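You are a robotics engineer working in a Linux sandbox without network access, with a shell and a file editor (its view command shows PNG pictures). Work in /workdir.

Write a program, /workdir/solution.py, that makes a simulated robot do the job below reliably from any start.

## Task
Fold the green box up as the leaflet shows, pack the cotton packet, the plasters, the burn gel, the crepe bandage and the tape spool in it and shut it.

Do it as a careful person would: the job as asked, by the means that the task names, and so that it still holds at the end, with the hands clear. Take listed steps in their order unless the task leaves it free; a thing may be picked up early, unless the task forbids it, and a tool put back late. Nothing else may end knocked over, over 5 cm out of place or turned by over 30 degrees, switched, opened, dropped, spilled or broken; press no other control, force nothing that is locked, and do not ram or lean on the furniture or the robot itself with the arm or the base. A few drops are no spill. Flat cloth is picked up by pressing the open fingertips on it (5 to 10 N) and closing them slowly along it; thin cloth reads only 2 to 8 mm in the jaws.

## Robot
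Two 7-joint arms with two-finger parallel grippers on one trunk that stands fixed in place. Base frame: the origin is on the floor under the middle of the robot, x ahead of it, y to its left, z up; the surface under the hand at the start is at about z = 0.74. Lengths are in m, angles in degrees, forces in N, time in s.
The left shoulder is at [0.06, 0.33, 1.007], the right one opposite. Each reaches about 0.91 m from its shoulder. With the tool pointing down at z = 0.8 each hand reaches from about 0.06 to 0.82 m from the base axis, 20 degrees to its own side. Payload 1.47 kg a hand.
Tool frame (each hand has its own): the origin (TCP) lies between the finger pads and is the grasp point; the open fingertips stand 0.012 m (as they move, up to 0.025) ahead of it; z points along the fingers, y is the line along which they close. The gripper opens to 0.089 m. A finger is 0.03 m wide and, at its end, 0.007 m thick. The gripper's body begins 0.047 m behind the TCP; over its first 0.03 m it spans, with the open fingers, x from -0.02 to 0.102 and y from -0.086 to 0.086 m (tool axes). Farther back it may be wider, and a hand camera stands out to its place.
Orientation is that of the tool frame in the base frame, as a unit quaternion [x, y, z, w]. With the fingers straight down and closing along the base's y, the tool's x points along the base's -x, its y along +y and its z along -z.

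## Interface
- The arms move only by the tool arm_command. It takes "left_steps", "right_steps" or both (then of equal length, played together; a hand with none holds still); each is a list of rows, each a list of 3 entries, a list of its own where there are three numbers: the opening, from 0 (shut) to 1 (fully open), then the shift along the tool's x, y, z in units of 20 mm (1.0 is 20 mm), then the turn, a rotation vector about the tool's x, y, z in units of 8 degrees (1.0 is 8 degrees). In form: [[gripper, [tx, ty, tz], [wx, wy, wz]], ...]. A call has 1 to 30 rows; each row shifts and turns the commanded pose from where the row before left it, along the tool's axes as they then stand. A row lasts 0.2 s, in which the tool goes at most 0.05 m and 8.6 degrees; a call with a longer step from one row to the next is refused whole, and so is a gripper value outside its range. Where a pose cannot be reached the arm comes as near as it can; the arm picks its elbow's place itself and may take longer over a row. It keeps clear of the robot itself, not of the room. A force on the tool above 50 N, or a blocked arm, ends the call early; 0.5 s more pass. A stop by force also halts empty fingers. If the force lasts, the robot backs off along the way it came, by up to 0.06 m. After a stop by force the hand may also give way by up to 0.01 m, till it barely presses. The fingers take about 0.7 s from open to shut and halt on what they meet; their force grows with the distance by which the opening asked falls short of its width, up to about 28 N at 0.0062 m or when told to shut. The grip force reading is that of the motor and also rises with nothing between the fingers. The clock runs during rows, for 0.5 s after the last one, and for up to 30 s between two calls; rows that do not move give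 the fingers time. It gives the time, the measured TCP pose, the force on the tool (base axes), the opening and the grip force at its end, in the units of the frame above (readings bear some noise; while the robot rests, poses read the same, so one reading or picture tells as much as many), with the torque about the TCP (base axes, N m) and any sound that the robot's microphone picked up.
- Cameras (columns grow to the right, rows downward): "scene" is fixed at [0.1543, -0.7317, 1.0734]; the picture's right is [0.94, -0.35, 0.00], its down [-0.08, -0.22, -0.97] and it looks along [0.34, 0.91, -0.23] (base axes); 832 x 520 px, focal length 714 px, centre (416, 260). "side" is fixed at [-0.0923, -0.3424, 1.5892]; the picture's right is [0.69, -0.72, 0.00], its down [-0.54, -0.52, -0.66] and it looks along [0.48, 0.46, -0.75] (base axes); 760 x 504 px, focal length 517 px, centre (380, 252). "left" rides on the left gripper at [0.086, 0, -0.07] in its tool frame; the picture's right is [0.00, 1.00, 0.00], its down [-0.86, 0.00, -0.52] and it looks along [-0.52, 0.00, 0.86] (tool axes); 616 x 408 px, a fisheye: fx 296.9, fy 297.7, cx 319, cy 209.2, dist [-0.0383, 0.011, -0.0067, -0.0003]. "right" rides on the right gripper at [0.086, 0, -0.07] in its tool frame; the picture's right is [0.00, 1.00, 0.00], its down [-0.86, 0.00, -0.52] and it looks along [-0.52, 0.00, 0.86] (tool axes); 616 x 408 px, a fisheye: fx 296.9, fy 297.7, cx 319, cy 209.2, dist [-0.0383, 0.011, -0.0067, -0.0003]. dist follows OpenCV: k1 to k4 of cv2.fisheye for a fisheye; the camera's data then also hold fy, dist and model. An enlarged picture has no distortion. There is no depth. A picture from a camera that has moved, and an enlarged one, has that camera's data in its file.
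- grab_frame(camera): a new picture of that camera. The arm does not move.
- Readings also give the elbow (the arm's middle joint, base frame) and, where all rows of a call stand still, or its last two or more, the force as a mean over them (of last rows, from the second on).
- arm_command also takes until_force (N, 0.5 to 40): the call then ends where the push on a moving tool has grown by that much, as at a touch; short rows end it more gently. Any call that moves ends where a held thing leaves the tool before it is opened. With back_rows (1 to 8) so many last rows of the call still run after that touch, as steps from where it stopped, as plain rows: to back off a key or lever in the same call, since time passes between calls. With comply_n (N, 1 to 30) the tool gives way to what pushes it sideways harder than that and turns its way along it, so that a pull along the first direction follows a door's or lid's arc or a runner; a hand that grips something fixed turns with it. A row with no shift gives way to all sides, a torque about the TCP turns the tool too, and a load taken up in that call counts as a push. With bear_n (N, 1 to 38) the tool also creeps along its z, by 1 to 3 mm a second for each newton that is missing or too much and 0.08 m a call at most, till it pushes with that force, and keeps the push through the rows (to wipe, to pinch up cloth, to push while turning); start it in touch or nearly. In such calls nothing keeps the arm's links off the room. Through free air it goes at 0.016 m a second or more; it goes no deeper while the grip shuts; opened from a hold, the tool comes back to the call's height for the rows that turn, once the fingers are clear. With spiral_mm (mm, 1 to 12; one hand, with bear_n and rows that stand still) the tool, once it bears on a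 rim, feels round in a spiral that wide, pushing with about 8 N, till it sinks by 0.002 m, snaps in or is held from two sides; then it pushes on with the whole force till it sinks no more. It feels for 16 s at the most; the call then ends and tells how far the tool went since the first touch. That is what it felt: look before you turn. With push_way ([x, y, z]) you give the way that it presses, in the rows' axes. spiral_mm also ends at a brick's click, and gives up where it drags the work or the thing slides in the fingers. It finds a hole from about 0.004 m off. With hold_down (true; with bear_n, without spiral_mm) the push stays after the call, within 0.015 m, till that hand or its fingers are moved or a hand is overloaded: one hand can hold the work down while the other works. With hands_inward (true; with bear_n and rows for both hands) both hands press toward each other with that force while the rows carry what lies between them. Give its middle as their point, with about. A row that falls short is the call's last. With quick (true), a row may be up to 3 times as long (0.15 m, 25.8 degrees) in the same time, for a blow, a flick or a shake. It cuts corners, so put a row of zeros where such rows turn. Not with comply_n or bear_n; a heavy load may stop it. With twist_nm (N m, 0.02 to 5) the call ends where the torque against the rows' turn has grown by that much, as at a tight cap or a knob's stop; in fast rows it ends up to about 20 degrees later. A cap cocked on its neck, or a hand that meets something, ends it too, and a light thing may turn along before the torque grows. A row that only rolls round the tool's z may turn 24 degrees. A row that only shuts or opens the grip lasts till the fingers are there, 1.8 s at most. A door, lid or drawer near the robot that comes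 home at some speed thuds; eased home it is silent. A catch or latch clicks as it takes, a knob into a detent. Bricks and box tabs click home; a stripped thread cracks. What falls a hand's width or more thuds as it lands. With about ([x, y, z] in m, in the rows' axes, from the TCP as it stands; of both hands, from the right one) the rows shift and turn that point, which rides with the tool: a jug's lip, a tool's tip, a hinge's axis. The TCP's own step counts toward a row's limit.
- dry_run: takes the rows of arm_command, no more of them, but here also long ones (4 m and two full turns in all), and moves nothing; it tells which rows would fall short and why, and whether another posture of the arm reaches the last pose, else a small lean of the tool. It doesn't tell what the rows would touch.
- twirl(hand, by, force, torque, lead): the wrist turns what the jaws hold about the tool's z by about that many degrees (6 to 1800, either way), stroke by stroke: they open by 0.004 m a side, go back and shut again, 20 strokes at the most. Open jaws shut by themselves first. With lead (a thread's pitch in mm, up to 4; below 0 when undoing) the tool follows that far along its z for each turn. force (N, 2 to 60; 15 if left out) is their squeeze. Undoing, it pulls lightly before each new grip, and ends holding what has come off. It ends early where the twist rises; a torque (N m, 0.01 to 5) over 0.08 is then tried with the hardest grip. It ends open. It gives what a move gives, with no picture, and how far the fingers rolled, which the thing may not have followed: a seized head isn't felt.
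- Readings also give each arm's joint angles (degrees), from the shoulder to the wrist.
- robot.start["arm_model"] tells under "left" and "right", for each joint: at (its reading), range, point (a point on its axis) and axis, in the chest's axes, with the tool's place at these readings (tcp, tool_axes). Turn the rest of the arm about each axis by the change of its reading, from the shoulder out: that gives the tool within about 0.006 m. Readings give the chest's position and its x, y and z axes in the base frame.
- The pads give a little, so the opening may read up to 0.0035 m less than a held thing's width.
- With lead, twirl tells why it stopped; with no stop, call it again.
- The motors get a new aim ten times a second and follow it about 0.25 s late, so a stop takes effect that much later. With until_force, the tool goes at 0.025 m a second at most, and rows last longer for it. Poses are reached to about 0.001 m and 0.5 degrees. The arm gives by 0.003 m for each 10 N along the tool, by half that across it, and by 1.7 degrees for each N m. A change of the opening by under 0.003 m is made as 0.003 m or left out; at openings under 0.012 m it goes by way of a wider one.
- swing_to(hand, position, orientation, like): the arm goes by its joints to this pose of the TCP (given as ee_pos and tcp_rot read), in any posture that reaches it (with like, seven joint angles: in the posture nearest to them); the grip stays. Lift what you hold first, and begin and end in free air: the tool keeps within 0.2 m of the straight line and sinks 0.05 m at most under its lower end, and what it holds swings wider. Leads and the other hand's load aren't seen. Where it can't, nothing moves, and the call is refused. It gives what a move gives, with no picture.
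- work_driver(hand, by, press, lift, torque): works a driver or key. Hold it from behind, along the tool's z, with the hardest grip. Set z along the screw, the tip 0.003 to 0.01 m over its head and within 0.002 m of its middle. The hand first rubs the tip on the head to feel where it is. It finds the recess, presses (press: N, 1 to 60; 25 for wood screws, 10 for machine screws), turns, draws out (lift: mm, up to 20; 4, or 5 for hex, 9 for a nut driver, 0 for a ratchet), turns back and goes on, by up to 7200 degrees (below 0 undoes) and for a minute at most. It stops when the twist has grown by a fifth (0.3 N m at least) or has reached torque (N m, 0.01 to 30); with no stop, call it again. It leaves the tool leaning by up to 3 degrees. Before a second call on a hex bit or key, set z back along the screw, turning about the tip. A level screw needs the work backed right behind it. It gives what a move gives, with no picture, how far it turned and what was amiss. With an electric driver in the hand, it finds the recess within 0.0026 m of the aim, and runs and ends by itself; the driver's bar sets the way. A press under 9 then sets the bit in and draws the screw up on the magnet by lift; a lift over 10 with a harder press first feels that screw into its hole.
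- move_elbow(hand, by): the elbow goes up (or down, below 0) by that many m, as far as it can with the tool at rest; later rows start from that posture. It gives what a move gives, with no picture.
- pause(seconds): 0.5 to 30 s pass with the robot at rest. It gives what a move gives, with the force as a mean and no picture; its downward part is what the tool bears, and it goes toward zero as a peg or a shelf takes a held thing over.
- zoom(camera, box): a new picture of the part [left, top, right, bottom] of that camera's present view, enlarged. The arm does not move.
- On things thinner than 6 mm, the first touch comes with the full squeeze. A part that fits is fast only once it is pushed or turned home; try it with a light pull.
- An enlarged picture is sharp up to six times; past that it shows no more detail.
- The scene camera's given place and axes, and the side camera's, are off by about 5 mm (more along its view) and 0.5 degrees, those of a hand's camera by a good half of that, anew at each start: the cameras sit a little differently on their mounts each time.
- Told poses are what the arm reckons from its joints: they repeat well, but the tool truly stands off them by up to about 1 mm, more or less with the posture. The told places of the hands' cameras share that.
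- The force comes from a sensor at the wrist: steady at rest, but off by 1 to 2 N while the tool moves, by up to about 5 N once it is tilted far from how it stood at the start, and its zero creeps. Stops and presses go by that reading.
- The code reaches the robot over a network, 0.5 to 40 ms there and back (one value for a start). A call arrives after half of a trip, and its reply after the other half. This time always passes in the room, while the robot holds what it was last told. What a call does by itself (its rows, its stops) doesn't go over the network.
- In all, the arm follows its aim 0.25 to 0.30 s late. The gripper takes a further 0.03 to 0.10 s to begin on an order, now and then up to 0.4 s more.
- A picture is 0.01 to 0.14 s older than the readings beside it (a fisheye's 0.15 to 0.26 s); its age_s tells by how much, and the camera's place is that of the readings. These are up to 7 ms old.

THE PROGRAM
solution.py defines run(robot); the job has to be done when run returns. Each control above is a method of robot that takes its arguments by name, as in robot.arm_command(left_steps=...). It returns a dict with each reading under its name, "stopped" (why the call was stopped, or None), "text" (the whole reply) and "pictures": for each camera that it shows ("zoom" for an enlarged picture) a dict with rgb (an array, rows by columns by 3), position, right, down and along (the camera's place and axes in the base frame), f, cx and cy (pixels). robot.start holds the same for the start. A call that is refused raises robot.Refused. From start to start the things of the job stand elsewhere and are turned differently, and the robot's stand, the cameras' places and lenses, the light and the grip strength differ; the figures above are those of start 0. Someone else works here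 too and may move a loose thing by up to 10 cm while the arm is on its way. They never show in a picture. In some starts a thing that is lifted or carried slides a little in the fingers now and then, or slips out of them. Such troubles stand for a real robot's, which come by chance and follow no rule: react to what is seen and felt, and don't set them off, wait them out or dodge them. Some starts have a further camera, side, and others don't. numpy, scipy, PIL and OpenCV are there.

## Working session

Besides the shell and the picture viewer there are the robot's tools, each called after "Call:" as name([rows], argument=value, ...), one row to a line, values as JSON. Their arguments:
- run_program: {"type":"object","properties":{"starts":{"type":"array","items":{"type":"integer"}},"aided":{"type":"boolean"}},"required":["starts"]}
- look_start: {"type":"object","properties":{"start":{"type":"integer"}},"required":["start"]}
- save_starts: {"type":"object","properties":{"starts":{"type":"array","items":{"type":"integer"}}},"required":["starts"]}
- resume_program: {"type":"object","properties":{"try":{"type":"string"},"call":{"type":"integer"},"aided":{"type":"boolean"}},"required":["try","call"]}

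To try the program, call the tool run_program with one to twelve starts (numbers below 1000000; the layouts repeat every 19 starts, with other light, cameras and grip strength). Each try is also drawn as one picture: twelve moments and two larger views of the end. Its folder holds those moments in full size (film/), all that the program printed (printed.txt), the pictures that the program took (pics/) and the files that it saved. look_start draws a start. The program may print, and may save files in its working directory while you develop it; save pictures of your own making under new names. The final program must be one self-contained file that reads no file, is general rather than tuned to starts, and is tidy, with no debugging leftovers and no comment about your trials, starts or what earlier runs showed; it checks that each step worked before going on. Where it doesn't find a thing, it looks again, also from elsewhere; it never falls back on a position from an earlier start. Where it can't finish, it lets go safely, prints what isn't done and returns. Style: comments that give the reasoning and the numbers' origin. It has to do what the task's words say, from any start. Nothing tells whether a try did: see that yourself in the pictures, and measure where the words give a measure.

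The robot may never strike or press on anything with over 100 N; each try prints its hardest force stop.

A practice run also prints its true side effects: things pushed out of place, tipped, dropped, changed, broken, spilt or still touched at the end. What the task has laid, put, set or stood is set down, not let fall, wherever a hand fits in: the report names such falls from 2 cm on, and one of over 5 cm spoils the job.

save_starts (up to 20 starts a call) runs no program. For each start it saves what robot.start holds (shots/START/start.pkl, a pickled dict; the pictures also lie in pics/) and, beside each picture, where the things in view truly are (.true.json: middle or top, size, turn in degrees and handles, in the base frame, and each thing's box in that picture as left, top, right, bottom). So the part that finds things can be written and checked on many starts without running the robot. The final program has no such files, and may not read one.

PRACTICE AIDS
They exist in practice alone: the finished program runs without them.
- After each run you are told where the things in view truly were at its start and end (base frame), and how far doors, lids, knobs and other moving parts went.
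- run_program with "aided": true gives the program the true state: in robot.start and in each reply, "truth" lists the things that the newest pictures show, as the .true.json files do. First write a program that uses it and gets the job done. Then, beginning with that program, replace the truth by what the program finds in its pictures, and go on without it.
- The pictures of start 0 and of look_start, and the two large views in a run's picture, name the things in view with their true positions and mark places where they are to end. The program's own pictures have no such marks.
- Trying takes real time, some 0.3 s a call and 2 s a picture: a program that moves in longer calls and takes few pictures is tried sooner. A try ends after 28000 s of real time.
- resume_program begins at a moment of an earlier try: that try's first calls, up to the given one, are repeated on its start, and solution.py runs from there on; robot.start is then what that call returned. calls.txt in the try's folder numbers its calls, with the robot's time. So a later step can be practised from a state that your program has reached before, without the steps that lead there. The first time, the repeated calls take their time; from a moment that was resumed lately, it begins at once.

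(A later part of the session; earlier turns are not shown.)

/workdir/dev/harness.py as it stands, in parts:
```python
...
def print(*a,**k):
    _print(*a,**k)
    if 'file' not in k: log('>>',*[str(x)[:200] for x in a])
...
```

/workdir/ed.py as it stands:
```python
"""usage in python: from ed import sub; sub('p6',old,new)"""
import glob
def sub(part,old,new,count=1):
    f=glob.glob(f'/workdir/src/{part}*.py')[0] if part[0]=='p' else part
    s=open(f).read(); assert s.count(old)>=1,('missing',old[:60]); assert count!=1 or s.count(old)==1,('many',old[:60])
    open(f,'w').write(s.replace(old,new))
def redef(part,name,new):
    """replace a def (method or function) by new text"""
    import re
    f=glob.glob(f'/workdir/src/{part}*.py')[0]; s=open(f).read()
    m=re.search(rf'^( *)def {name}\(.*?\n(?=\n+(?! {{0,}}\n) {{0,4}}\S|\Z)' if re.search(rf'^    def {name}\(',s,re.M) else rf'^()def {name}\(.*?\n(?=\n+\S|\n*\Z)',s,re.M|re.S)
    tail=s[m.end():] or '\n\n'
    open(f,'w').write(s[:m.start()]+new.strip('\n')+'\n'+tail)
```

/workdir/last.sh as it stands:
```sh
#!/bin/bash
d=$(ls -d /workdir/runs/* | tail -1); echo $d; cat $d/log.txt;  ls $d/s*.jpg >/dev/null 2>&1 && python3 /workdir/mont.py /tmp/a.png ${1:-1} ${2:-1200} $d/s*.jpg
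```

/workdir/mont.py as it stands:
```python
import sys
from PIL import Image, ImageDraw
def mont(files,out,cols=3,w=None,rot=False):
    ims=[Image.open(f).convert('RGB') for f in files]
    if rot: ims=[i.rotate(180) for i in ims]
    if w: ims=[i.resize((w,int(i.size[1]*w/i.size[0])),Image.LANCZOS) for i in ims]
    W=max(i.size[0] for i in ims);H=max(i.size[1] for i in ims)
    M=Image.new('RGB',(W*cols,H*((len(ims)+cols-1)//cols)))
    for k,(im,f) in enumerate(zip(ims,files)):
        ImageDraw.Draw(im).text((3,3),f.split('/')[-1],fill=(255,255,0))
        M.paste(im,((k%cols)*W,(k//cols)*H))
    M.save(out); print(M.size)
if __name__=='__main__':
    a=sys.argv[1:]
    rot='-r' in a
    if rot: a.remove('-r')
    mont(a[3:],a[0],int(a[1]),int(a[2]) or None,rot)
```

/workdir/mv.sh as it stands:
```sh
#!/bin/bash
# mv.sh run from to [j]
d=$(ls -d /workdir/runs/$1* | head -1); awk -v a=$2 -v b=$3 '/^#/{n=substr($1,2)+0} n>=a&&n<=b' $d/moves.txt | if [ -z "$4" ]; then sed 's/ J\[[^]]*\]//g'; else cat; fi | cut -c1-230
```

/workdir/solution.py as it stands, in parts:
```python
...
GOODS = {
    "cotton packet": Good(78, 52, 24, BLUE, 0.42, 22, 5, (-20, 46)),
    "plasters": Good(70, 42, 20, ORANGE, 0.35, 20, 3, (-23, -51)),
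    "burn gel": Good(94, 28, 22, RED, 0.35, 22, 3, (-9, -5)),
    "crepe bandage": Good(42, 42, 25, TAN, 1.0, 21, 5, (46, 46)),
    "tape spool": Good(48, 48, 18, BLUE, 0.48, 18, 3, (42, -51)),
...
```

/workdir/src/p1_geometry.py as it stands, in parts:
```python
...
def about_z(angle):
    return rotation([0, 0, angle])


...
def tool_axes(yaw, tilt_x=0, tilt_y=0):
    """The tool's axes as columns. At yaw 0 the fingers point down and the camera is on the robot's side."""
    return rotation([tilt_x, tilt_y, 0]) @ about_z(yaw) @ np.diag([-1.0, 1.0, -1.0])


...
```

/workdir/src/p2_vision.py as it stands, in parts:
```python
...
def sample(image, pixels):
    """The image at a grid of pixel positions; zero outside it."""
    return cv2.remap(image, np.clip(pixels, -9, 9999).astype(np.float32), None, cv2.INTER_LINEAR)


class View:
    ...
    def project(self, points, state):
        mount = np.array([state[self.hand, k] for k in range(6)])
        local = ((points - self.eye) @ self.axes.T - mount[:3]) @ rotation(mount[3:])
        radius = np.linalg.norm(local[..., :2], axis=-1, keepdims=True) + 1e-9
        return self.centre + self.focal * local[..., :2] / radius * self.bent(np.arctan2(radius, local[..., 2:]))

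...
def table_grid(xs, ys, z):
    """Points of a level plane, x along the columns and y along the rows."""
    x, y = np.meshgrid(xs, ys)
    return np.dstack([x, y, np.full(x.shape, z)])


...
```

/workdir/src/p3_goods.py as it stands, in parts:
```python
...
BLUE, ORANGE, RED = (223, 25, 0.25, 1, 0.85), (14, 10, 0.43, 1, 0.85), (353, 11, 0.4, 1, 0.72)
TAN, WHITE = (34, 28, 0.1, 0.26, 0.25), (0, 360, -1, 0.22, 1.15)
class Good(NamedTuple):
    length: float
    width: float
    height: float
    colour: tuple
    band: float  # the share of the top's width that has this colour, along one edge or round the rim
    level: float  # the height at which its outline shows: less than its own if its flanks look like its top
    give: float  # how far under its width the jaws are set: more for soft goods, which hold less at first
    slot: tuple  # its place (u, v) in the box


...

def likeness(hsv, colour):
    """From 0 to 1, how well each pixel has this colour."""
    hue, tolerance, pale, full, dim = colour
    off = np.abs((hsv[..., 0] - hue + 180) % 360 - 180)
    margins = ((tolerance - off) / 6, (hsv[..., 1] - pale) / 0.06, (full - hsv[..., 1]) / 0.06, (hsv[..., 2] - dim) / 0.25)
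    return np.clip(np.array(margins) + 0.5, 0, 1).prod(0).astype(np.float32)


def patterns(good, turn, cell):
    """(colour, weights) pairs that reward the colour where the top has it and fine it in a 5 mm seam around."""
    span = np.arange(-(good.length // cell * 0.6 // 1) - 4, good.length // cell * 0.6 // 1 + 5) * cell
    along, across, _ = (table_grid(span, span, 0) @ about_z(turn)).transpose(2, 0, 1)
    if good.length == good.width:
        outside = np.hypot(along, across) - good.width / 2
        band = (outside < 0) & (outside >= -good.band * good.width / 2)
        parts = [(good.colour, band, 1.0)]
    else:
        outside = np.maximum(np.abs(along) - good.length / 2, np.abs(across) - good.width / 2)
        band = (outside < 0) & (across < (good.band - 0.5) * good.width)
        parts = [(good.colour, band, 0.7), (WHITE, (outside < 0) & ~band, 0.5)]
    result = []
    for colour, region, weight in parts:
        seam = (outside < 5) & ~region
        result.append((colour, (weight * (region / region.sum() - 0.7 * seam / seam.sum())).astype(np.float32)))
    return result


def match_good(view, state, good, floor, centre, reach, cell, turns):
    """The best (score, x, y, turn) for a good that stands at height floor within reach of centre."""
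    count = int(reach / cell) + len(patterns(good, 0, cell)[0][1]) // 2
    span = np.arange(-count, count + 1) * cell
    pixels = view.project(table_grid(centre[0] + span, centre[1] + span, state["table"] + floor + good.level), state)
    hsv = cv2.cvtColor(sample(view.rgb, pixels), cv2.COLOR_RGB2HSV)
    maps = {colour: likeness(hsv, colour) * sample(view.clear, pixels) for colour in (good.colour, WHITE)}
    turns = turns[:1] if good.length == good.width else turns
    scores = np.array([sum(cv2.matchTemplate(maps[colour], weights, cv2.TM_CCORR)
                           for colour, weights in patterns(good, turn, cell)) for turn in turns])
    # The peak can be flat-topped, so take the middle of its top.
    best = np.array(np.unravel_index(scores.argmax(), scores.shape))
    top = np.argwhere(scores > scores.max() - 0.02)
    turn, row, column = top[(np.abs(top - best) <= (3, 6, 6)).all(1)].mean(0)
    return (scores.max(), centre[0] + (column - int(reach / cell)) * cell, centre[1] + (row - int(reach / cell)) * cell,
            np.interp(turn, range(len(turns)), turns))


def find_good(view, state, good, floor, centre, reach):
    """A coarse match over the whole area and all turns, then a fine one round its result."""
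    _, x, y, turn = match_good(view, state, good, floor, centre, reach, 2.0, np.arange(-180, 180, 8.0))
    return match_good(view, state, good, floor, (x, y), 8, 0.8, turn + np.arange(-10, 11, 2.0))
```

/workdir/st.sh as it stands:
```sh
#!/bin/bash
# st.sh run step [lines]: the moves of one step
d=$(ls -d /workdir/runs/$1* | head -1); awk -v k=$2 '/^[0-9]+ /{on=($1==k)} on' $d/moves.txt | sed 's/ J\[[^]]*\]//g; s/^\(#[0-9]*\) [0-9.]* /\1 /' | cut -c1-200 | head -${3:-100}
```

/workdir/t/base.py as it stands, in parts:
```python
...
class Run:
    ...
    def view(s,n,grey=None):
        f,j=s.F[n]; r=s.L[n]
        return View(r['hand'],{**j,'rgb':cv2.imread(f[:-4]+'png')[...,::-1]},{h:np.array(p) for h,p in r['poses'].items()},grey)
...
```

Call:
resume_program(try="076_start8", call=340, aided=true)

```text
start 8: the program ran to its end; ended at 936 s after 329 calls; force stops 1, the hardest at 50 N; side effects: none; picture: runs/081_start8/film.png
truly, at the start (base frame, m): green box middle [0.396, 0.154, 0.741], turned -104.0 degrees; cotton packet middle [0.53, -0.088, 0.761], turned -89.0 degrees; green box inside top [0.398, 0.154, 0.743], turned -104.0 degrees; plasters middle [0.437, -0.167, 0.759], turned -103.0 degrees; burn gel middle [0.336, -0.107, 0.76], turned -93.0 degrees; crepe bandage middle [0.518, -0.183, 0.761], turned -97.0 degrees; tape spool middle [0.434, -0.068, 0.758], turned -97.0 degrees; green box left side middle [0.426, 0.274, 0.741], turned to 0.0 degrees (shut 90.0, open 0.0); green box back wall middle [0.497, 0.13, 0.741], turned to -0.0 degrees (shut 90.0, open 0.0); green box left back ear middle [0.525, 0.249, 0.741], turned to 0.0 degrees (shut 90.0, open 0.0); green box front wall middle [0.296, 0.178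, 0.741], turned to -0.0 degrees (shut 90.0, open 0.0); green box left front ear middle [0.326, 0.298, 0.741], turned to -0.0 degrees (shut 90.0, open 0.0); green box wall top middle [0.267, 0.185, 0.741], turned to -0.0 degrees (shut 90.0, open 0.0); goods board middle [0.433, -0.118, 0.744], turned -97.0 degrees; green box right side middle [0.367, 0.034, 0.741], turned to 0.0 degrees (shut 90.0, open 0.0); green box right back ear middle [0.467, 0.01, 0.741], turned to 0.0 degrees (shut 90.0, open 0.0)
truly, at the end (base frame, m): green box middle [0.392, 0.184, 0.741], turned -92.0 degrees; cotton packet middle [0.373, 0.239, 0.755], turned 180.0 degrees; green box inside top [0.394, 0.184, 0.743], turned -92.0 degrees; plasters middle [0.365, 0.125, 0.753], turned 176.0 degrees; burn gel middle [0.377, 0.179, 0.754], turned 180.0 degrees; crepe bandage middle [0.44, 0.228, 0.755], turned -159.0 degrees; tape spool middle [0.431, 0.13, 0.752], turned -161.0 degrees; green box wall top middle [0.318, 0.187, 0.794], turned to 93.3 degrees (shut 90.0, open 0.0); green box left side middle [0.396, 0.281, 0.768], turned to 89.6 degrees (shut 90.0, open 0.0); green box inner wall middle [0.322, 0.187, 0.768], turned to 86.0 degrees (shut 90.0, open 0.0); green box front wall middle [0.315, 0.187, 0.768], turned to 89.5 degrees (shut 90.0, open 0.0); green box left back ear middle [0.469, 0.248, 0.768], turned to 87.8 degrees (shut 90.0, open 0.0); green box left lid wing middle [0.563, 0.269, 0.834], turned to 91.0 degrees (shut 90.0, open 0.0); green box right front ear middle [0.316, 0.12, 0.768], turned to 89.6 degrees (shut 90.0, open 0.0); green box back wall middle [0.49, 0.18, 0.757], turned to 36.7 degrees (shut 90.0, open 0.0); green box right side middle [0.388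, 0.088, 0.768], turned to 90.5 degrees (shut 90.0, open 0.0)
truly, parts that move: green box left side turns from 90 (shut) to 0 (open) degrees: 0 at the start, 0 to 156.5 on the way, 89.6 at the end; green box back wall turns from 90 (shut) to 0 (open) degrees: -0 at the start, -0.3 to 40 on the way, 36.7 at the end; green box left back ear turns from 90 (shut) to 0 (open) degrees: 0 at the start, -64.3 to 164.3 on the way, 87.8 at the end; green box front wall turns from 90 (shut) to 0 (open) degrees: -0 at the start, -0 to 90.6 on the way, 89.5 at the end; green box left front ear turns from 90 (shut) to 0 (open) degrees: -0 at the start, -64.4 to 161.2 on the way, 89.6 at the end; green box wall top turns from 90 (shut) to 0 (open) degrees: -0 at the start, -0 to 97 on the way, 93.3 at the end; green box right side turns from 90 (shut) to 0 (open) degrees: 0 at the start, 0 to 153 on the way, 90.5 at the end; green box right back ear turns from 90 (shut) to 0 (open) degrees: 0 at the start, -52.6 to 168.1 on the way, 89.6 at the end
Trouble with packing the burn gel: stopped in row 18 (right hand): the force on the tool passed its limit at 50 N (the readings are from after the stop); the commanded pose is now the measured one
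Trouble with packing the burn gel: the fingers find no room beside it
Trouble with checking the packed goods: the fingers find no room beside it
Trouble with checking the packed goods: the fingers find no room beside it
Trouble with checking the packed goods: the fingers find no room beside it
Trouble with checking the packed goods: the fingers find no room beside it
Stopped: checking the packed goods failed.
```

```bash
cd /workdir; ./last.sh
```

```text
/workdir/runs/081_start8
18 setting the tray down #340 t483
  look 344 [268,194,-1] q0.95 err [-0.1,-0.8,-0.5] FW=89(90) WT=92(93) IW=87(86) BW=39 FLAP=58 LS=91(91) LFE=89(90) LBE=87(88) LW=91 RS=91(90) RFE=89(90) RBE=91(90) RW=91
  look 353 [392,153,-0] q0.99 err [-0.6,-1.5,-0]
19 packing the cotton packet #354 t505
  search 0.800000011920929 [528,-89.2,-88.8]
  hover 0.800000011920929 [527.9,-87,-89.2]
  look 367 [393,154,-0] q0.99 err [0.3,-1,-0.3]
  inhand [34.9,0,1.6] [33.7,-4.8,1.7]
  stowed? cotton packet 63 [1.4,2.3,0.1]
  stowed? plasters 0 [-1.6,2.4,3.3]
  stowed? burn gel 22 [-11.5,29.5,1.3]
  stowed? crepe bandage 3 [25.9,21.9,0]
  stowed? tape spool 0 [-29.4,-29.8,0]
20 packing the plasters #375 t534
  search 1.100000023841858 [437,-168.9,-102.8]
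  hover 1.0 [438,-168,-102.8]
  look 388 [393,154,-0] q0.99 err [0.1,-0.8,-0.3]
  inhand [16.8,3.2,-2.3] [18.1,-1,-1.8]
  stowed? cotton packet 68 [2,2.4,0.2]
  stowed? plasters 88 [1,-0.9,0.3]
  stowed? burn gel 24 [-6.1,29.3,1.2]
  stowed? crepe bandage 3 [26.2,14,0]
  stowed? tape spool 0 [-29.4,-29.8,0]
21 packing the burn gel #396 t566
  search 0.8999999761581421 [335.5,-107.9,-92.5]
  hover 0.8999999761581421 [336.8,-107.3,-92.6]
  look 409 [393,154,-0] q0.98 err [0.3,-0.7,-0.4]
  inhand [19.7,8.8,-2.3] [23.3,6.9,-2.2]
>> Trouble with packing the burn gel: stopped in row 18 (right hand): the force on the tool passed its limit at 50 N (the readings are from after the stop); the commanded pose is now the measured one
  search 1.0 [385.6,143.7,-180.5]
  hover 0.8999999761581421 [385,148.5,-180]
  search 0.800000011920929 [385.9,143.7,-180.5]
  hover 0.699999988079071 [385.7,148.5,-180]
  search 0.8999999761581421 [385.5,143.7,-180.6]
  hover 0.8999999761581421 [384.7,148.3,-180]
>> Trouble with packing the burn gel: the fingers find no room beside it
  search 0.8999999761581421 [386.2,143.7,-180.5]
  hover 0.8999999761581421 [385,148.5,-180]
  stowed? cotton packet 64 [2.3,12.8,0.9]
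  stowed? plasters 80 [1.5,-7.9,1]
  stowed? burn gel 91 [0.8,-1.2,0.4]
  stowed? crepe bandage 4 [26.5,14,0]
  stowed? tape spool 0 [-29.4,-29.8,0]
22 packing the crepe bandage #459 t668
  search 0.800000011920929 [519.3,-183.5,-190]
  hover 0.699999988079071 [519.1,-184.9,-190]
  look 472 [393,154,-0] q0.99 err [-0.2,-1.1,-0.4]
  inhand [54.6,13.4,-1.3] [58.8,10,-1.5]
  stowed? cotton packet 60 [1.3,12.6,0.8]
  stowed? plasters 75 [1.1,-8.2,1]
  stowed? burn gel 87 [0.8,-1.2,0.4]
  stowed? crepe bandage 92 [0.5,-0.3,0]
  stowed? tape spool 0 [-29.4,-29.8,0]
23 packing the tape spool #480 t698
  search 1.0 [434.8,-69.2,-190]
  hover 0.8999999761581421 [436.2,-69.6,-190]
  look 493 [393,154,-0] q0.99 err [-0.1,-0.9,-0.3]
  inhand [10.9,-0.8,-1.9] [11.9,-5,-1.8]
  stowed? cotton packet 62 [1.7,12.9,0.7]
  stowed? plasters 78 [0.8,-7.9,1.1]
  stowed? burn gel 85 [-2.2,0.9,0.9]
  stowed? crepe bandage 93 [1.6,0,0]
  stowed? tape spool 84 [1,-0.4,0]
24 checking the packed goods #501 t726
  stowed? cotton packet 57 [1.1,12.8,0.5]
  stowed? plasters 68 [1.3,-7.7,1.3]
  stowed? burn gel 79 [-2.2,1,0.9]
  stowed? crepe bandage 93 [1.2,0,0]
  stowed? tape spool 74 [1.1,-0.3,0]
  search 0.30000001192092896 [415.1,109.5,63.3]
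  search 0.5 [376.7,211.3,-179]
  search 0.4000000059604645 [250.5,-320.5,-113.2]
  search 0.6000000238418579 [375.1,209.7,-179.3]
  hover 0.6000000238418579 [375.2,212.1,-178.3]
  search 0.30000001192092896 [415,111.7,63.2]
  search 0.6000000238418579 [377.4,213,-179.2]
  hover 0.6000000238418579 [375.2,214.5,-179]
  search 0.30000001192092896 [414.7,113.3,65.6]
  search 0.6000000238418579 [377,214.8,-179.6]
  hover 0.6000000238418579 [375.9,216.1,-178.9]
>> Trouble with checking the packed goods: the fingers find no room beside it
  stowed? cotton packet 62 [1.3,22.1,0.1]
  stowed? plasters 69 [0,1.2,1.3]
  stowed? burn gel 83 [-2.6,10,0.2]
  stowed? crepe bandage 90 [1.2,9.2,0]
  stowed? tape spool 76 [-0.4,8.4,0]
  search 0.30000001192092896 [414.1,118.2,63.3]
  search 0.6000000238418579 [377.1,220.2,-179.7]
  hover 0.699999988079071 [375.9,221.3,-179.2]
  search 0.30000001192092896 [414,118.8,62.6]
  search 0.5 [377.1,220.7,-179.7]
  search 0.20000000298023224 [283.6,-356.7,1.2]
  search 0.6000000238418579 [375.8,219,-179.7]
  hover 0.6000000238418579 [375.6,222.1,-179.2]
  search 0.30000001192092896 [414.2,120.1,61.6]
  search 0.6000000238418579 [377,221,-180.3]
  hover 0.6000000238418579 [375.3,222.7,-179.6]
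>> Trouble with checking the packed goods: the fingers find no room beside it
  stowed? cotton packet 63 [1.3,28.5,0.1]
  stowed? plasters 66 [-0.8,7.6,1.5]
  stowed? burn gel 83 [-3.4,16.5,0.2]
  stowed? crepe bandage 90 [0.9,14.5,0]
  stowed? tape spool 75 [-1,14.3,0]
  search 0.30000001192092896 [412.9,124.4,60]
  search 0.6000000238418579 [377.3,226.5,-180]
  hover 0.6000000238418579 [375,228.1,-179.2]
  search 0.30000001192092896 [412.8,125.4,61.8]
  search 0.6000000238418579 [377.9,226.6,-180.5]
  hover 0.6000000238418579 [375.2,228.3,-179.2]
  search 0.4000000059604645 [412.8,125.6,65]
  search 0.6000000238418579 [377.2,227.2,-180.2]
  hover 0.6000000238418579 [375.6,228.6,-179.6]
>> Trouble with checking the packed goods: the fingers find no room beside it
  stowed? cotton packet 64 [1.5,34.8,0.3]
  stowed? plasters 70 [-2.3,14.3,2]
  stowed? burn gel 87 [-4.3,22.8,0.2]
  stowed? crepe bandage 89 [0.8,20.5,0]
  stowed? tape spool 77 [-2.5,19.6,0]
  search 0.30000001192092896 [412.1,130.3,58.4]
  search 0.6000000238418579 [377.4,232.6,-180.9]
  hover 0.6000000238418579 [375.8,234.3,-179.8]
  search 0.30000001192092896 [412.2,131.4,59.9]
  search 0.6000000238418579 [377.4,232.9,-181]
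  hover 0.6000000238418579 [375.5,235,-180]
  search 0.30000001192092896 [412.4,131.8,58.5]
  search 0.6000000238418579 [377.1,233.8,-180.9]
  hover 0.699999988079071 [375.8,235.2,-180.5]
>> Trouble with checking the packed goods: the fingers find no room beside it
>> Stopped: checking the packed goods failed.
end 669 real 494
(1200, 386)
```

```bash
cd /workdir; ./mv.sh 081 400 430; ./mv.sh 081 515 522
```

```text
#400 574.5 R [-55.4,-262.4,100.4] F [0.2,0.2,0] g88.7/0.2 
  hover 0.8999999761581421 [336.8,-107.3,-92.6]
#403 576.6 R [-53.9,-261.2,67] F [0,0,0.2] g54.0/0.0 
#404 580.0 R [-53.7,-260.4,8.5] F [-0.2,0,1.7] g54.0/0.4 row 15 (right hand): the force on the tool changed by as mu
#405 582.9 R [-55.1,-261.9,18.7] F [-0.2,0,-0.4] g27.6/8.3 
   moved burn gel [45,101,36] 0
#406 586.4 R [-11.3,-160.6,54.7] F [-0.2,0,-0.2] g27.6/7.7 
  look 409 [393,154,-0] q0.98 err [0.3,-0.7,-0.4]
  inhand [19.7,8.8,-2.3] [23.3,6.9,-2.2]
   moved burn gel [2,155,23] 0
#411 590.0 R [-11.1,-5.2,77.3] F [0,-0.1,-0.4] g27.6/7.9 
   moved burn gel [0,0,-59] 0
#412 594.0 R [-11.2,-5.2,18.1] F [-0.1,0.2,-0.2] g27.6/7.8 row 18 (right hand): the force on the tool passed its limit
>> Trouble with packing the burn gel: stopped in row 18 (right hand): the force on the tool passed its limit at 50 N (the readings are from after the stop); the commanded pose is now the measured one
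#413 595.0 R [-11.1,-4.6,18] F [-0.3,0.1,-0.5] g27.6/7.8 row 2 (right hand): the force on the tool changed by as muc
#414 595.7 R [-11.1,-4.7,18.4] F [-0.3,0,-0.2] g33.3/0.1 
#415 597.3 R [-11.1,-4.9,99.9] F [0.1,0.6,-0.3] g33.3/0.1 
#416 598.6 L [-2.6,239.1,199.9] F [0.3,0,0.1] g88.7/0.0 R [-10.8,-5,100.4] F [0,0.2,-0.3] g45.2/0.1 
#417 600.0 L [-2.6,239,199.8] F [0.3,0.2,0.2] g88.7/0.0 R [-11.1,-5.3,200] F [-0.2,0.3,-0.2] g45.2/0.0 
#418 602.2 R [58.8,-263.9,200] F [-0.3,0.1,0.1] g88.7/0.0 
  search 1.0 [385.6,143.7,-180.5]
#421 605.9 R [-7.5,-9.6,100.6] F [0.1,0.4,-0.2] g88.7/0.2 
  hover 0.8999999761581421 [385,148.5,-180]
#424 608.5 R [-7.6,-5,67.3] F [0.3,-0.5,-0.1] g35.9/0.1 
#425 611.6 R [-8.1,-5.5,17.8] F [-0.3,-0.6,0] g35.9/0.0 row 13 (right hand): the force on the tool changed by as mu
#426 614.4 R [59.1,-264.3,198.9] F [0.5,-1,0.3] g88.7/0.1 
  search 0.800000011920929 [385.9,143.7,-180.5]
#429 618.1 R [-8.3,-9.8,100.1] F [0.2,0.6,0.5] g88.7/0.1 
  hover 0.699999988079071 [385.7,148.5,-180]
#517 748.7 R [-17.3,55.6,98.9] F [-0.3,0,-0.3] g88.3/0.0 
  hover 0.6000000238418579 [375.2,212.1,-178.3]
#520 751.0 R [-18.5,58.8,67.6] F [0.2,-0.4,-0.4] g59.7/0.1 
#521 752.9 R [-18.6,58.6,45.2] F [0.1,-0.9,1.2] g59.7/0.0 box [393,157,0,-1] row 7 (right hand): the force on the tool changed by as muc
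#522 755.6 R [56.8,-263.7,201.9] F [0.2,0.2,-0.1] g88.7/0.0 
  search 0.30000001192092896 [415,111.7,63.2]
```

View /tmp/a.png

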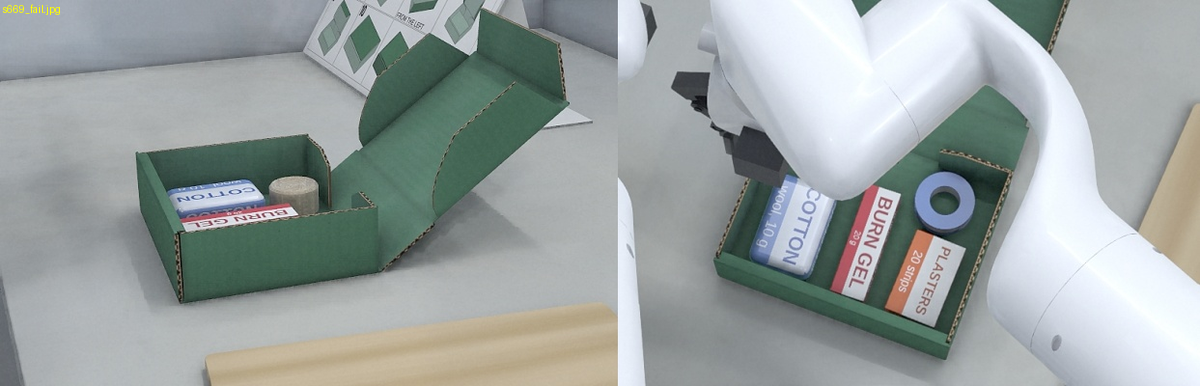

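```bash
cd /workdir; ./mv.sh 081 411 452 j | grep row | cut -c1-140; for r in 074_start3 074_start4 076_start5 076_start8 076_start9; do ./st.sh $r 21 | grep row | tail -1; done; python3 - <<'E'
exec(open('/workdir/t/base.py').read())
R=Run('081')
for n in (395,410,423,458):
    T=R.L[n]['truth']; b=T['green box']
    print(n,[(k[:4],((np.array(T[k]['centre'])-b['centre'])*1000).round().tolist(),T[k]['age']) for k in list(GOODS)[:3]],b['yaw'])
print([T[k].get('size') for k in GOODS])
cv2.imwrite('/tmp/a.png',((np.hstack([cv2.imread(R.F[n][0][:-4]+'png') for n in (410,423)])/255.)**.7*255).astype(np.uint8))
E
```

```text
#412 594.0 R [-11.2,-5.2,18.1] F [-0.1,0.2,-0.2] g27.6/7.8 J[71,35,-17,102,14,45,47] row 18 (right hand): the force on the tool passed its l
>> Trouble with packing the burn gel: stopped in row 18 (right hand): the force on the tool passed its limit at 50 N (the readings are from 
#413 595.0 R [-11.1,-4.6,18] F [-0.3,0.1,-0.5] g27.6/7.8 J[71,35,-17,102,14,45,47] row 2 (right hand): the force on the tool changed by as m
#425 611.6 R [-8.1,-5.5,17.8] F [-0.3,-0.6,0] g35.9/0.0 J[71,36,-18,101,14,46,47] row 13 (right hand): the force on the tool changed by as m
#433 623.5 R [-6.3,-4.1,17.5] F [-0.1,-0.8,0.2] g35.9/0.1 J[70,36,-16,101,14,45,47] row 14 (right hand): the force on the tool changed by as
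#441 637.5 R [-6.7,-2.4,17.1] F [-0.1,0,0.3] g35.9/0.2 J[70,36,-16,101,13,44,47] row 14 (right hand): the force on the tool changed by as mu
#451 654.7 R [-8.6,-3.7,2.2] F [-0.2,-0.1,0.6] g35.5/0.5 J[70,37,-16,101,14,44,47] row 15 (right hand): the force on the tool changed by as 
#407 R [-8.6,-2.9,17.8] F [0,0,0.2] g27.7/6.8 row 9 (right hand): the force on the tool changed by as muc
#425 R [-9.5,-4,17.9] F [-0.4,0.3,-0.5] g27.6/6.9 row 9 (right hand): the force on the tool changed by as muc
#405 R [-7.7,-4,18.5] F [0.1,0,-0.3] g28.1/6.3 row 9 (right hand): the force on the tool changed by as muc
#411 R [-9.3,-3.9,16.4] F [0.2,0.1,0.4] g27.6/7.9 row 9 (right hand): the force on the tool changed by as muc
#424 R [-9.7,-4.3,18.2] F [0.2,-0.2,-0.3] g27.7/6.7 row 9 (right hand): the force on the tool changed by as mucTraceback (most recent call last):
  File "<stdin>", line 4, in <module>
KeyError: 395
```

View /tmp/a.png

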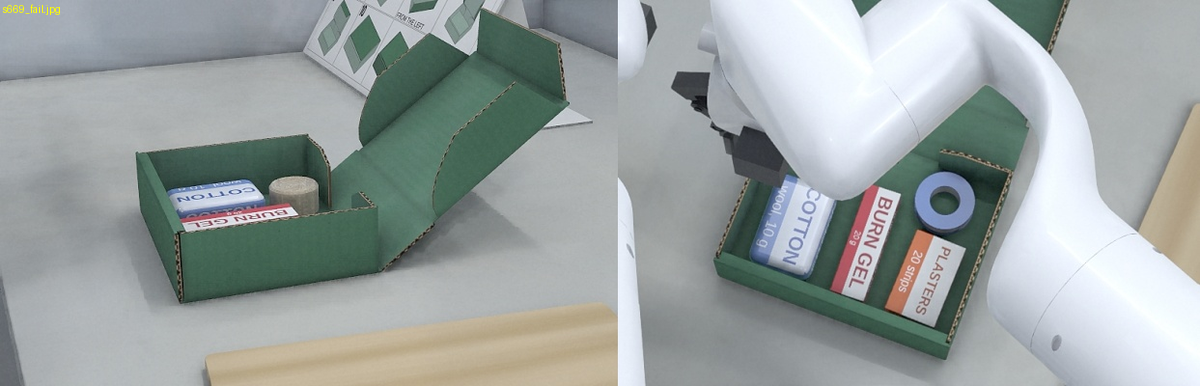

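```bash
cd /workdir; python3 - <<'E'
exec(open('/workdir/t/base.py').read())
R=Run('081'); ns=[n for n,r in R.L.items() if r['hand']==-1 and r['poses'][-1][6]<60 and r['k']>18 and n-1 in R.L and R.L[n-1]['hand']==-1]; print(ns)
g=R.view(357).grey; print(g)
ims=[]
for n in ns[:3]+ns[-2:]+[504]:
    v=R.view(n,g); im=np.clip(v.rgb*170,0,255).astype(np.uint8); im[v.clear<.5]=im[v.clear<.5]//2+np.array([50,0,50],np.uint8); ims.append(im[:,120:520,::-1])
cv2.imwrite('/tmp/a.png',np.vstack([np.hstack(ims[:3]),np.hstack(ims[3:])]))
T=R.L[504]['truth']; print([T[k].get('size') for k in GOODS])
E
```

```text
[368, 389, 410, 473, 494]
[149.9 139.5 125.2]
[[0.078, 0.052, 0.024], [0.07, 0.042, 0.02], [0.094, 0.028, 0.022], [0.042, 0.042, 0.025], [0.048, 0.048, 0.018]]
```

View /tmp/a.png

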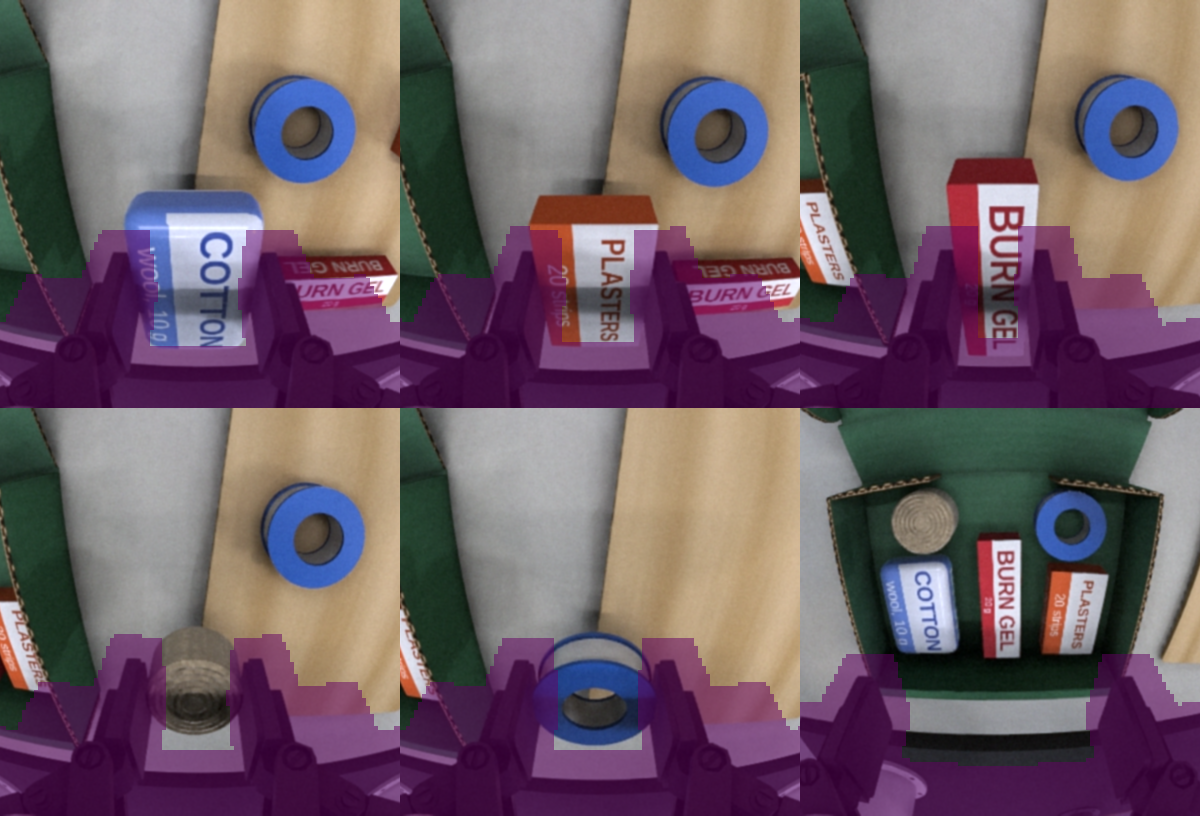

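```bash
cd /workdir; python3 - <<'E'
from ed import *
sub('p3','likeness(hsv, colour) * sample(view.clear, pixels) for','likeness(hsv, colour) for')
sub('p3','''    level: float ''','''    rim: float  # the width of its rounded edge, which belongs to neither the band nor the white label
    level: float ''')
s=open('src/p3_goods.py').read()
a=s.index('    slot: tuple'); b=s.index('def likeness')
s=s[:a]+'''    slot: tuple  # where it is set down in the box: u, v and the hand's yaw


# The long goods lie side by side in front, 7 mm clear of the inner wall for the lid's flap, the round ones behind.
# A finger takes up 17 mm, so pads keep 21 mm off the side walls, and behind they turn away from the gel's end.
GOODS = {
    "cotton packet": Good(78, 52, 24, BLUE, 0.37, 5, 23, 6, (-21, 46, 0)),
    "plasters": Good(70, 42, 20, ORANGE, 0.35, 0, 20, 3, (-24, -51, 0)),
    "burn gel": Good(94, 28, 22, RED, 0.35, 0, 22, 3, (-12, -5, 0)),
    "crepe bandage": Good(42, 42, 25, TAN, 1.0, 0, 21, 6, (46, 46, 12)),
    "tape spool": Good(48, 48, 18, BLUE, 0.48, 0, 18, 3, (44, -46, -20)),
}


'''+s[b:]
a=s.index('    if good.length == good.width:\n        outside'); b=s.index('def match_good')
s=s[:a]+'''    if good.length == good.width:
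        outside = np.hypot(along, across) - good.width / 2
        parts = [(good.colour, (outside < 0) & (outside >= -good.band * good.width / 2), outside < 5, 1.0)]
    else:
        outside = np.maximum(np.abs(along) - good.length / 2, np.abs(across) - good.width / 2)
        band = (outside < 0) & (across < (good.band - 0.5) * good.width)
        label = (outside < -good.rim) & ~band
        parts = [(good.colour, band, label | (np.abs(outside - 2.5) < 2.5), 0.7), (WHITE, label, outside < 5, 0.5)]
    return [(colour, np.float32(weight * (region / region.sum() - 0.7 * (around & ~region) / (around & ~region).sum())))
            for colour, region, around, weight in parts]


'''+s[b:]
open('src/p3_goods.py','w').write(s)
E
cat > t/gv.py <<'E'
exec(open('/workdir/t/base.py').read())
from collections import defaultdict
S=defaultdict(list)
for nm in sys.argv[1:]:
    R=Run(nm); g=None
    for n,r in R.L.items():
        if r['hand']!=-1 or not 19<=r['k']<=23 or (n-1 in R.L and R.L[n-1]['hand']==1): continue
        v=R.view(n,g); g=v.grey; p=r['poses'][-1]; z=p[2]-740; name=list(GOODS)[r['k']-19]; G=GOODS[name]; t=r['truth'][name]; c=np.array(t['centre'])*1000
        kind='hand' if p[6]<60 else 'far' if z>150 else 'box' if c[1]>60 else 'hover'
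        if t['age']>3 or (kind=='far' and c[1]>60): continue
        sc,x,y,a=find_good(v,r['state'],G,c[2]-740-G.height/2,c[:2]+3,20 if kind=='hand' else 60)
        e=np.array([x-c[0],y-c[1],0])@tool_axes(p[3]); S[name[:6],kind].append([sc*100,*e[:2]])
        if kind=='far':
            S[name[:6],'false'].append([100*max(find_good(v,r['state'],G,9,c[:2]+d,110)[0] for d in ((170,0),(-170,0),(0,170),(0,-170))),0,0])
for k in sorted(S): a=np.array(S[k]); print(*k,len(a),f'{a[:,0].min():.0f}-{a[:,0].max():.0f}',*([a[:,1:].mean(0),a[:,1:].std(0)] if k[1]!='false' else []))
E
python3 t/gv.py 074_start3 074_start4 076_start5 076_start8 076_start9 081
```

```text
burn g box 10 71-101 [2.6 1.1] [0.6 0.7]
burn g false 6 37-39
burn g far 6 86-96 [-0.6  0.3] [0.6 0.8]
burn g hand 3 42-56 [1.6 1.7] [1.  0.7]
burn g hover 6 90-102 [0.6 0.5] [0.7 0.4]
cotton box 6 71-78 [4.9 2.1] [0.7 0.6]
cotton false 7 44-47
cotton far 7 82-87 [0.9 2.2] [0.5 0.3]
cotton hand 3 40-51 [5.8 2.4] [0.9 0.5]
cotton hover 7 84-85 [3.3 0.9] [0.8 0.6]
crepe  box 6 91-95 [0.2 0.8] [0.5 0.5]
crepe  false 8 11-36
crepe  far 8 81-94 [0.5 0.6] [0.4 0.5]
crepe  hand 3 52-66 [9.4 1.6] [7.8 0.2]
crepe  hover 8 69-79 [-1.6  0.9] [1.  0.8]
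plaste box 6 65-87 [2.5 0.7] [0.3 0.4]
plaste false 6 32-41
plaste far 6 106-111 [-0.3  0.8] [0.4 0.7]
plaste hand 3 33-53 [1.6 1.1] [0.8 0.8]
plaste hover 6 96-102 [0.  0.3] [0.9 0.7]
tape s box 6 71-94 [0.9 1. ] [0.5 0.4]
tape s false 6 29-33
tape s far 6 93-94 [0.1 0.6] [0.7 0.7]
tape s hand 3 12-25 [1.4 1.3] [0.7 0.7]
tape s hover 6 86-95 [-0.1  0.9] [0.6 0.9]
```

```bash
cd /workdir; python3 - <<'E'
from ed import *
sub('p3','''        band = (outside < 0) & (across < (good.band - 0.5) * good.width)
        label = (outside < -good.rim) & ~band
        parts = [(good.colour, band, label | (np.abs(outside - 2.5) < 2.5), 0.7), (WHITE, label, outside < 5, 0.5)]''','''        band = (outside < 0) & (across < (good.band - 0.5) * good.width) & (np.abs(along) < good.length / 2 - good.rim)
        label, seam = (outside < -good.rim) & ~band, np.abs(outside - good.rim / 2 - 2.5) < 2.5
        parts = [(good.colour, band, label | seam, 0.7), (WHITE, label, outside < 5 - good.rim, 0.5)]''')
sub('t/gv.py',"        sc,x,y,a=","        v.rgb/={'hand':.55,'box':.75,'hover':.9,'far':1}[kind]\n        sc,x,y,a=")
E
python3 t/gv.py 074_start3 074_start4 076_start5 076_start8 076_start9 081 | grep -v "^[bpt].* fa\|^cr.* fa"
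```

```text
burn g box 10 97-107 [1.4 0.9] [0.3 0.7]
burn g hand 3 75-79 [0.3 1.7] [1.1 0.8]
burn g hover 6 96-102 [0.6 0.5] [0.8 0.4]
cotton box 6 80-83 [4.8 1.5] [0.4 0.6]
cotton false 7 44-47
cotton far 7 84-89 [1.2 4.3] [0.7 0.4]
cotton hand 3 70-76 [6.6 1.8] [0.5 0.6]
cotton hover 7 84-86 [4.6 1. ] [0.7 0.5]
crepe  box 6 91-95 [0.2 0.8] [0.5 0.5]
crepe  hand 3 54-75 [8.5 1.7] [7.  0.3]
crepe  hover 8 69-79 [-1.6  0.9] [1.  0.8]
plaste box 6 98-105 [1.3 0.6] [0.5 0.4]
plaste hand 3 74-79 [0.5 0.8] [0.4 0.7]
plaste hover 6 99-103 [0.4 0.3] [1.  0.7]
tape s box 6 92-95 [1. 1.] [0.4 0.4]
tape s hand 3 66-79 [0.8 1.5] [0.4 0.7]
tape s hover 6 94-95 [0.  0.8] [0.7 0.9]
```

```bash
cd /workdir; python3 - <<'E'
exec(open('/workdir/t/base.py').read())
ims=[]
for nm,ns in (('081',(357,360,374)),('076_start5',(362,365,376))):
    R=Run(nm); g=None
    for n in ns:
        n=min(R.L,key=lambda k:abs(k-n)); v=R.view(n,g); g=v.grey; t=R.L[n]['truth']['cotton packet']; c=np.array(t['centre'])*1000
        P=table_grid(np.arange(-50,50,.5),np.arange(-40,40,.5),12)@about_z(t['yaw']).T+c
        rgb=sample(v.rgb,v.project(P,R.L[n]['state'])); hsv=cv2.cvtColor(rgb/.85,cv2.COLOR_RGB2HSV)
        im=np.vstack([np.clip(rgb*170,0,255),255*np.dstack([likeness(hsv,WHITE)]*2+[likeness(hsv,BLUE)])]).astype(np.uint8)
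        for o in (0,160): cv2.rectangle(im,(22,28+o),(178,132+o),(255,0,0))
        ims.append(im[...,::-1])
cv2.imwrite('/tmp/a.png',np.hstack(ims))
E
```

```text
(no output)
```

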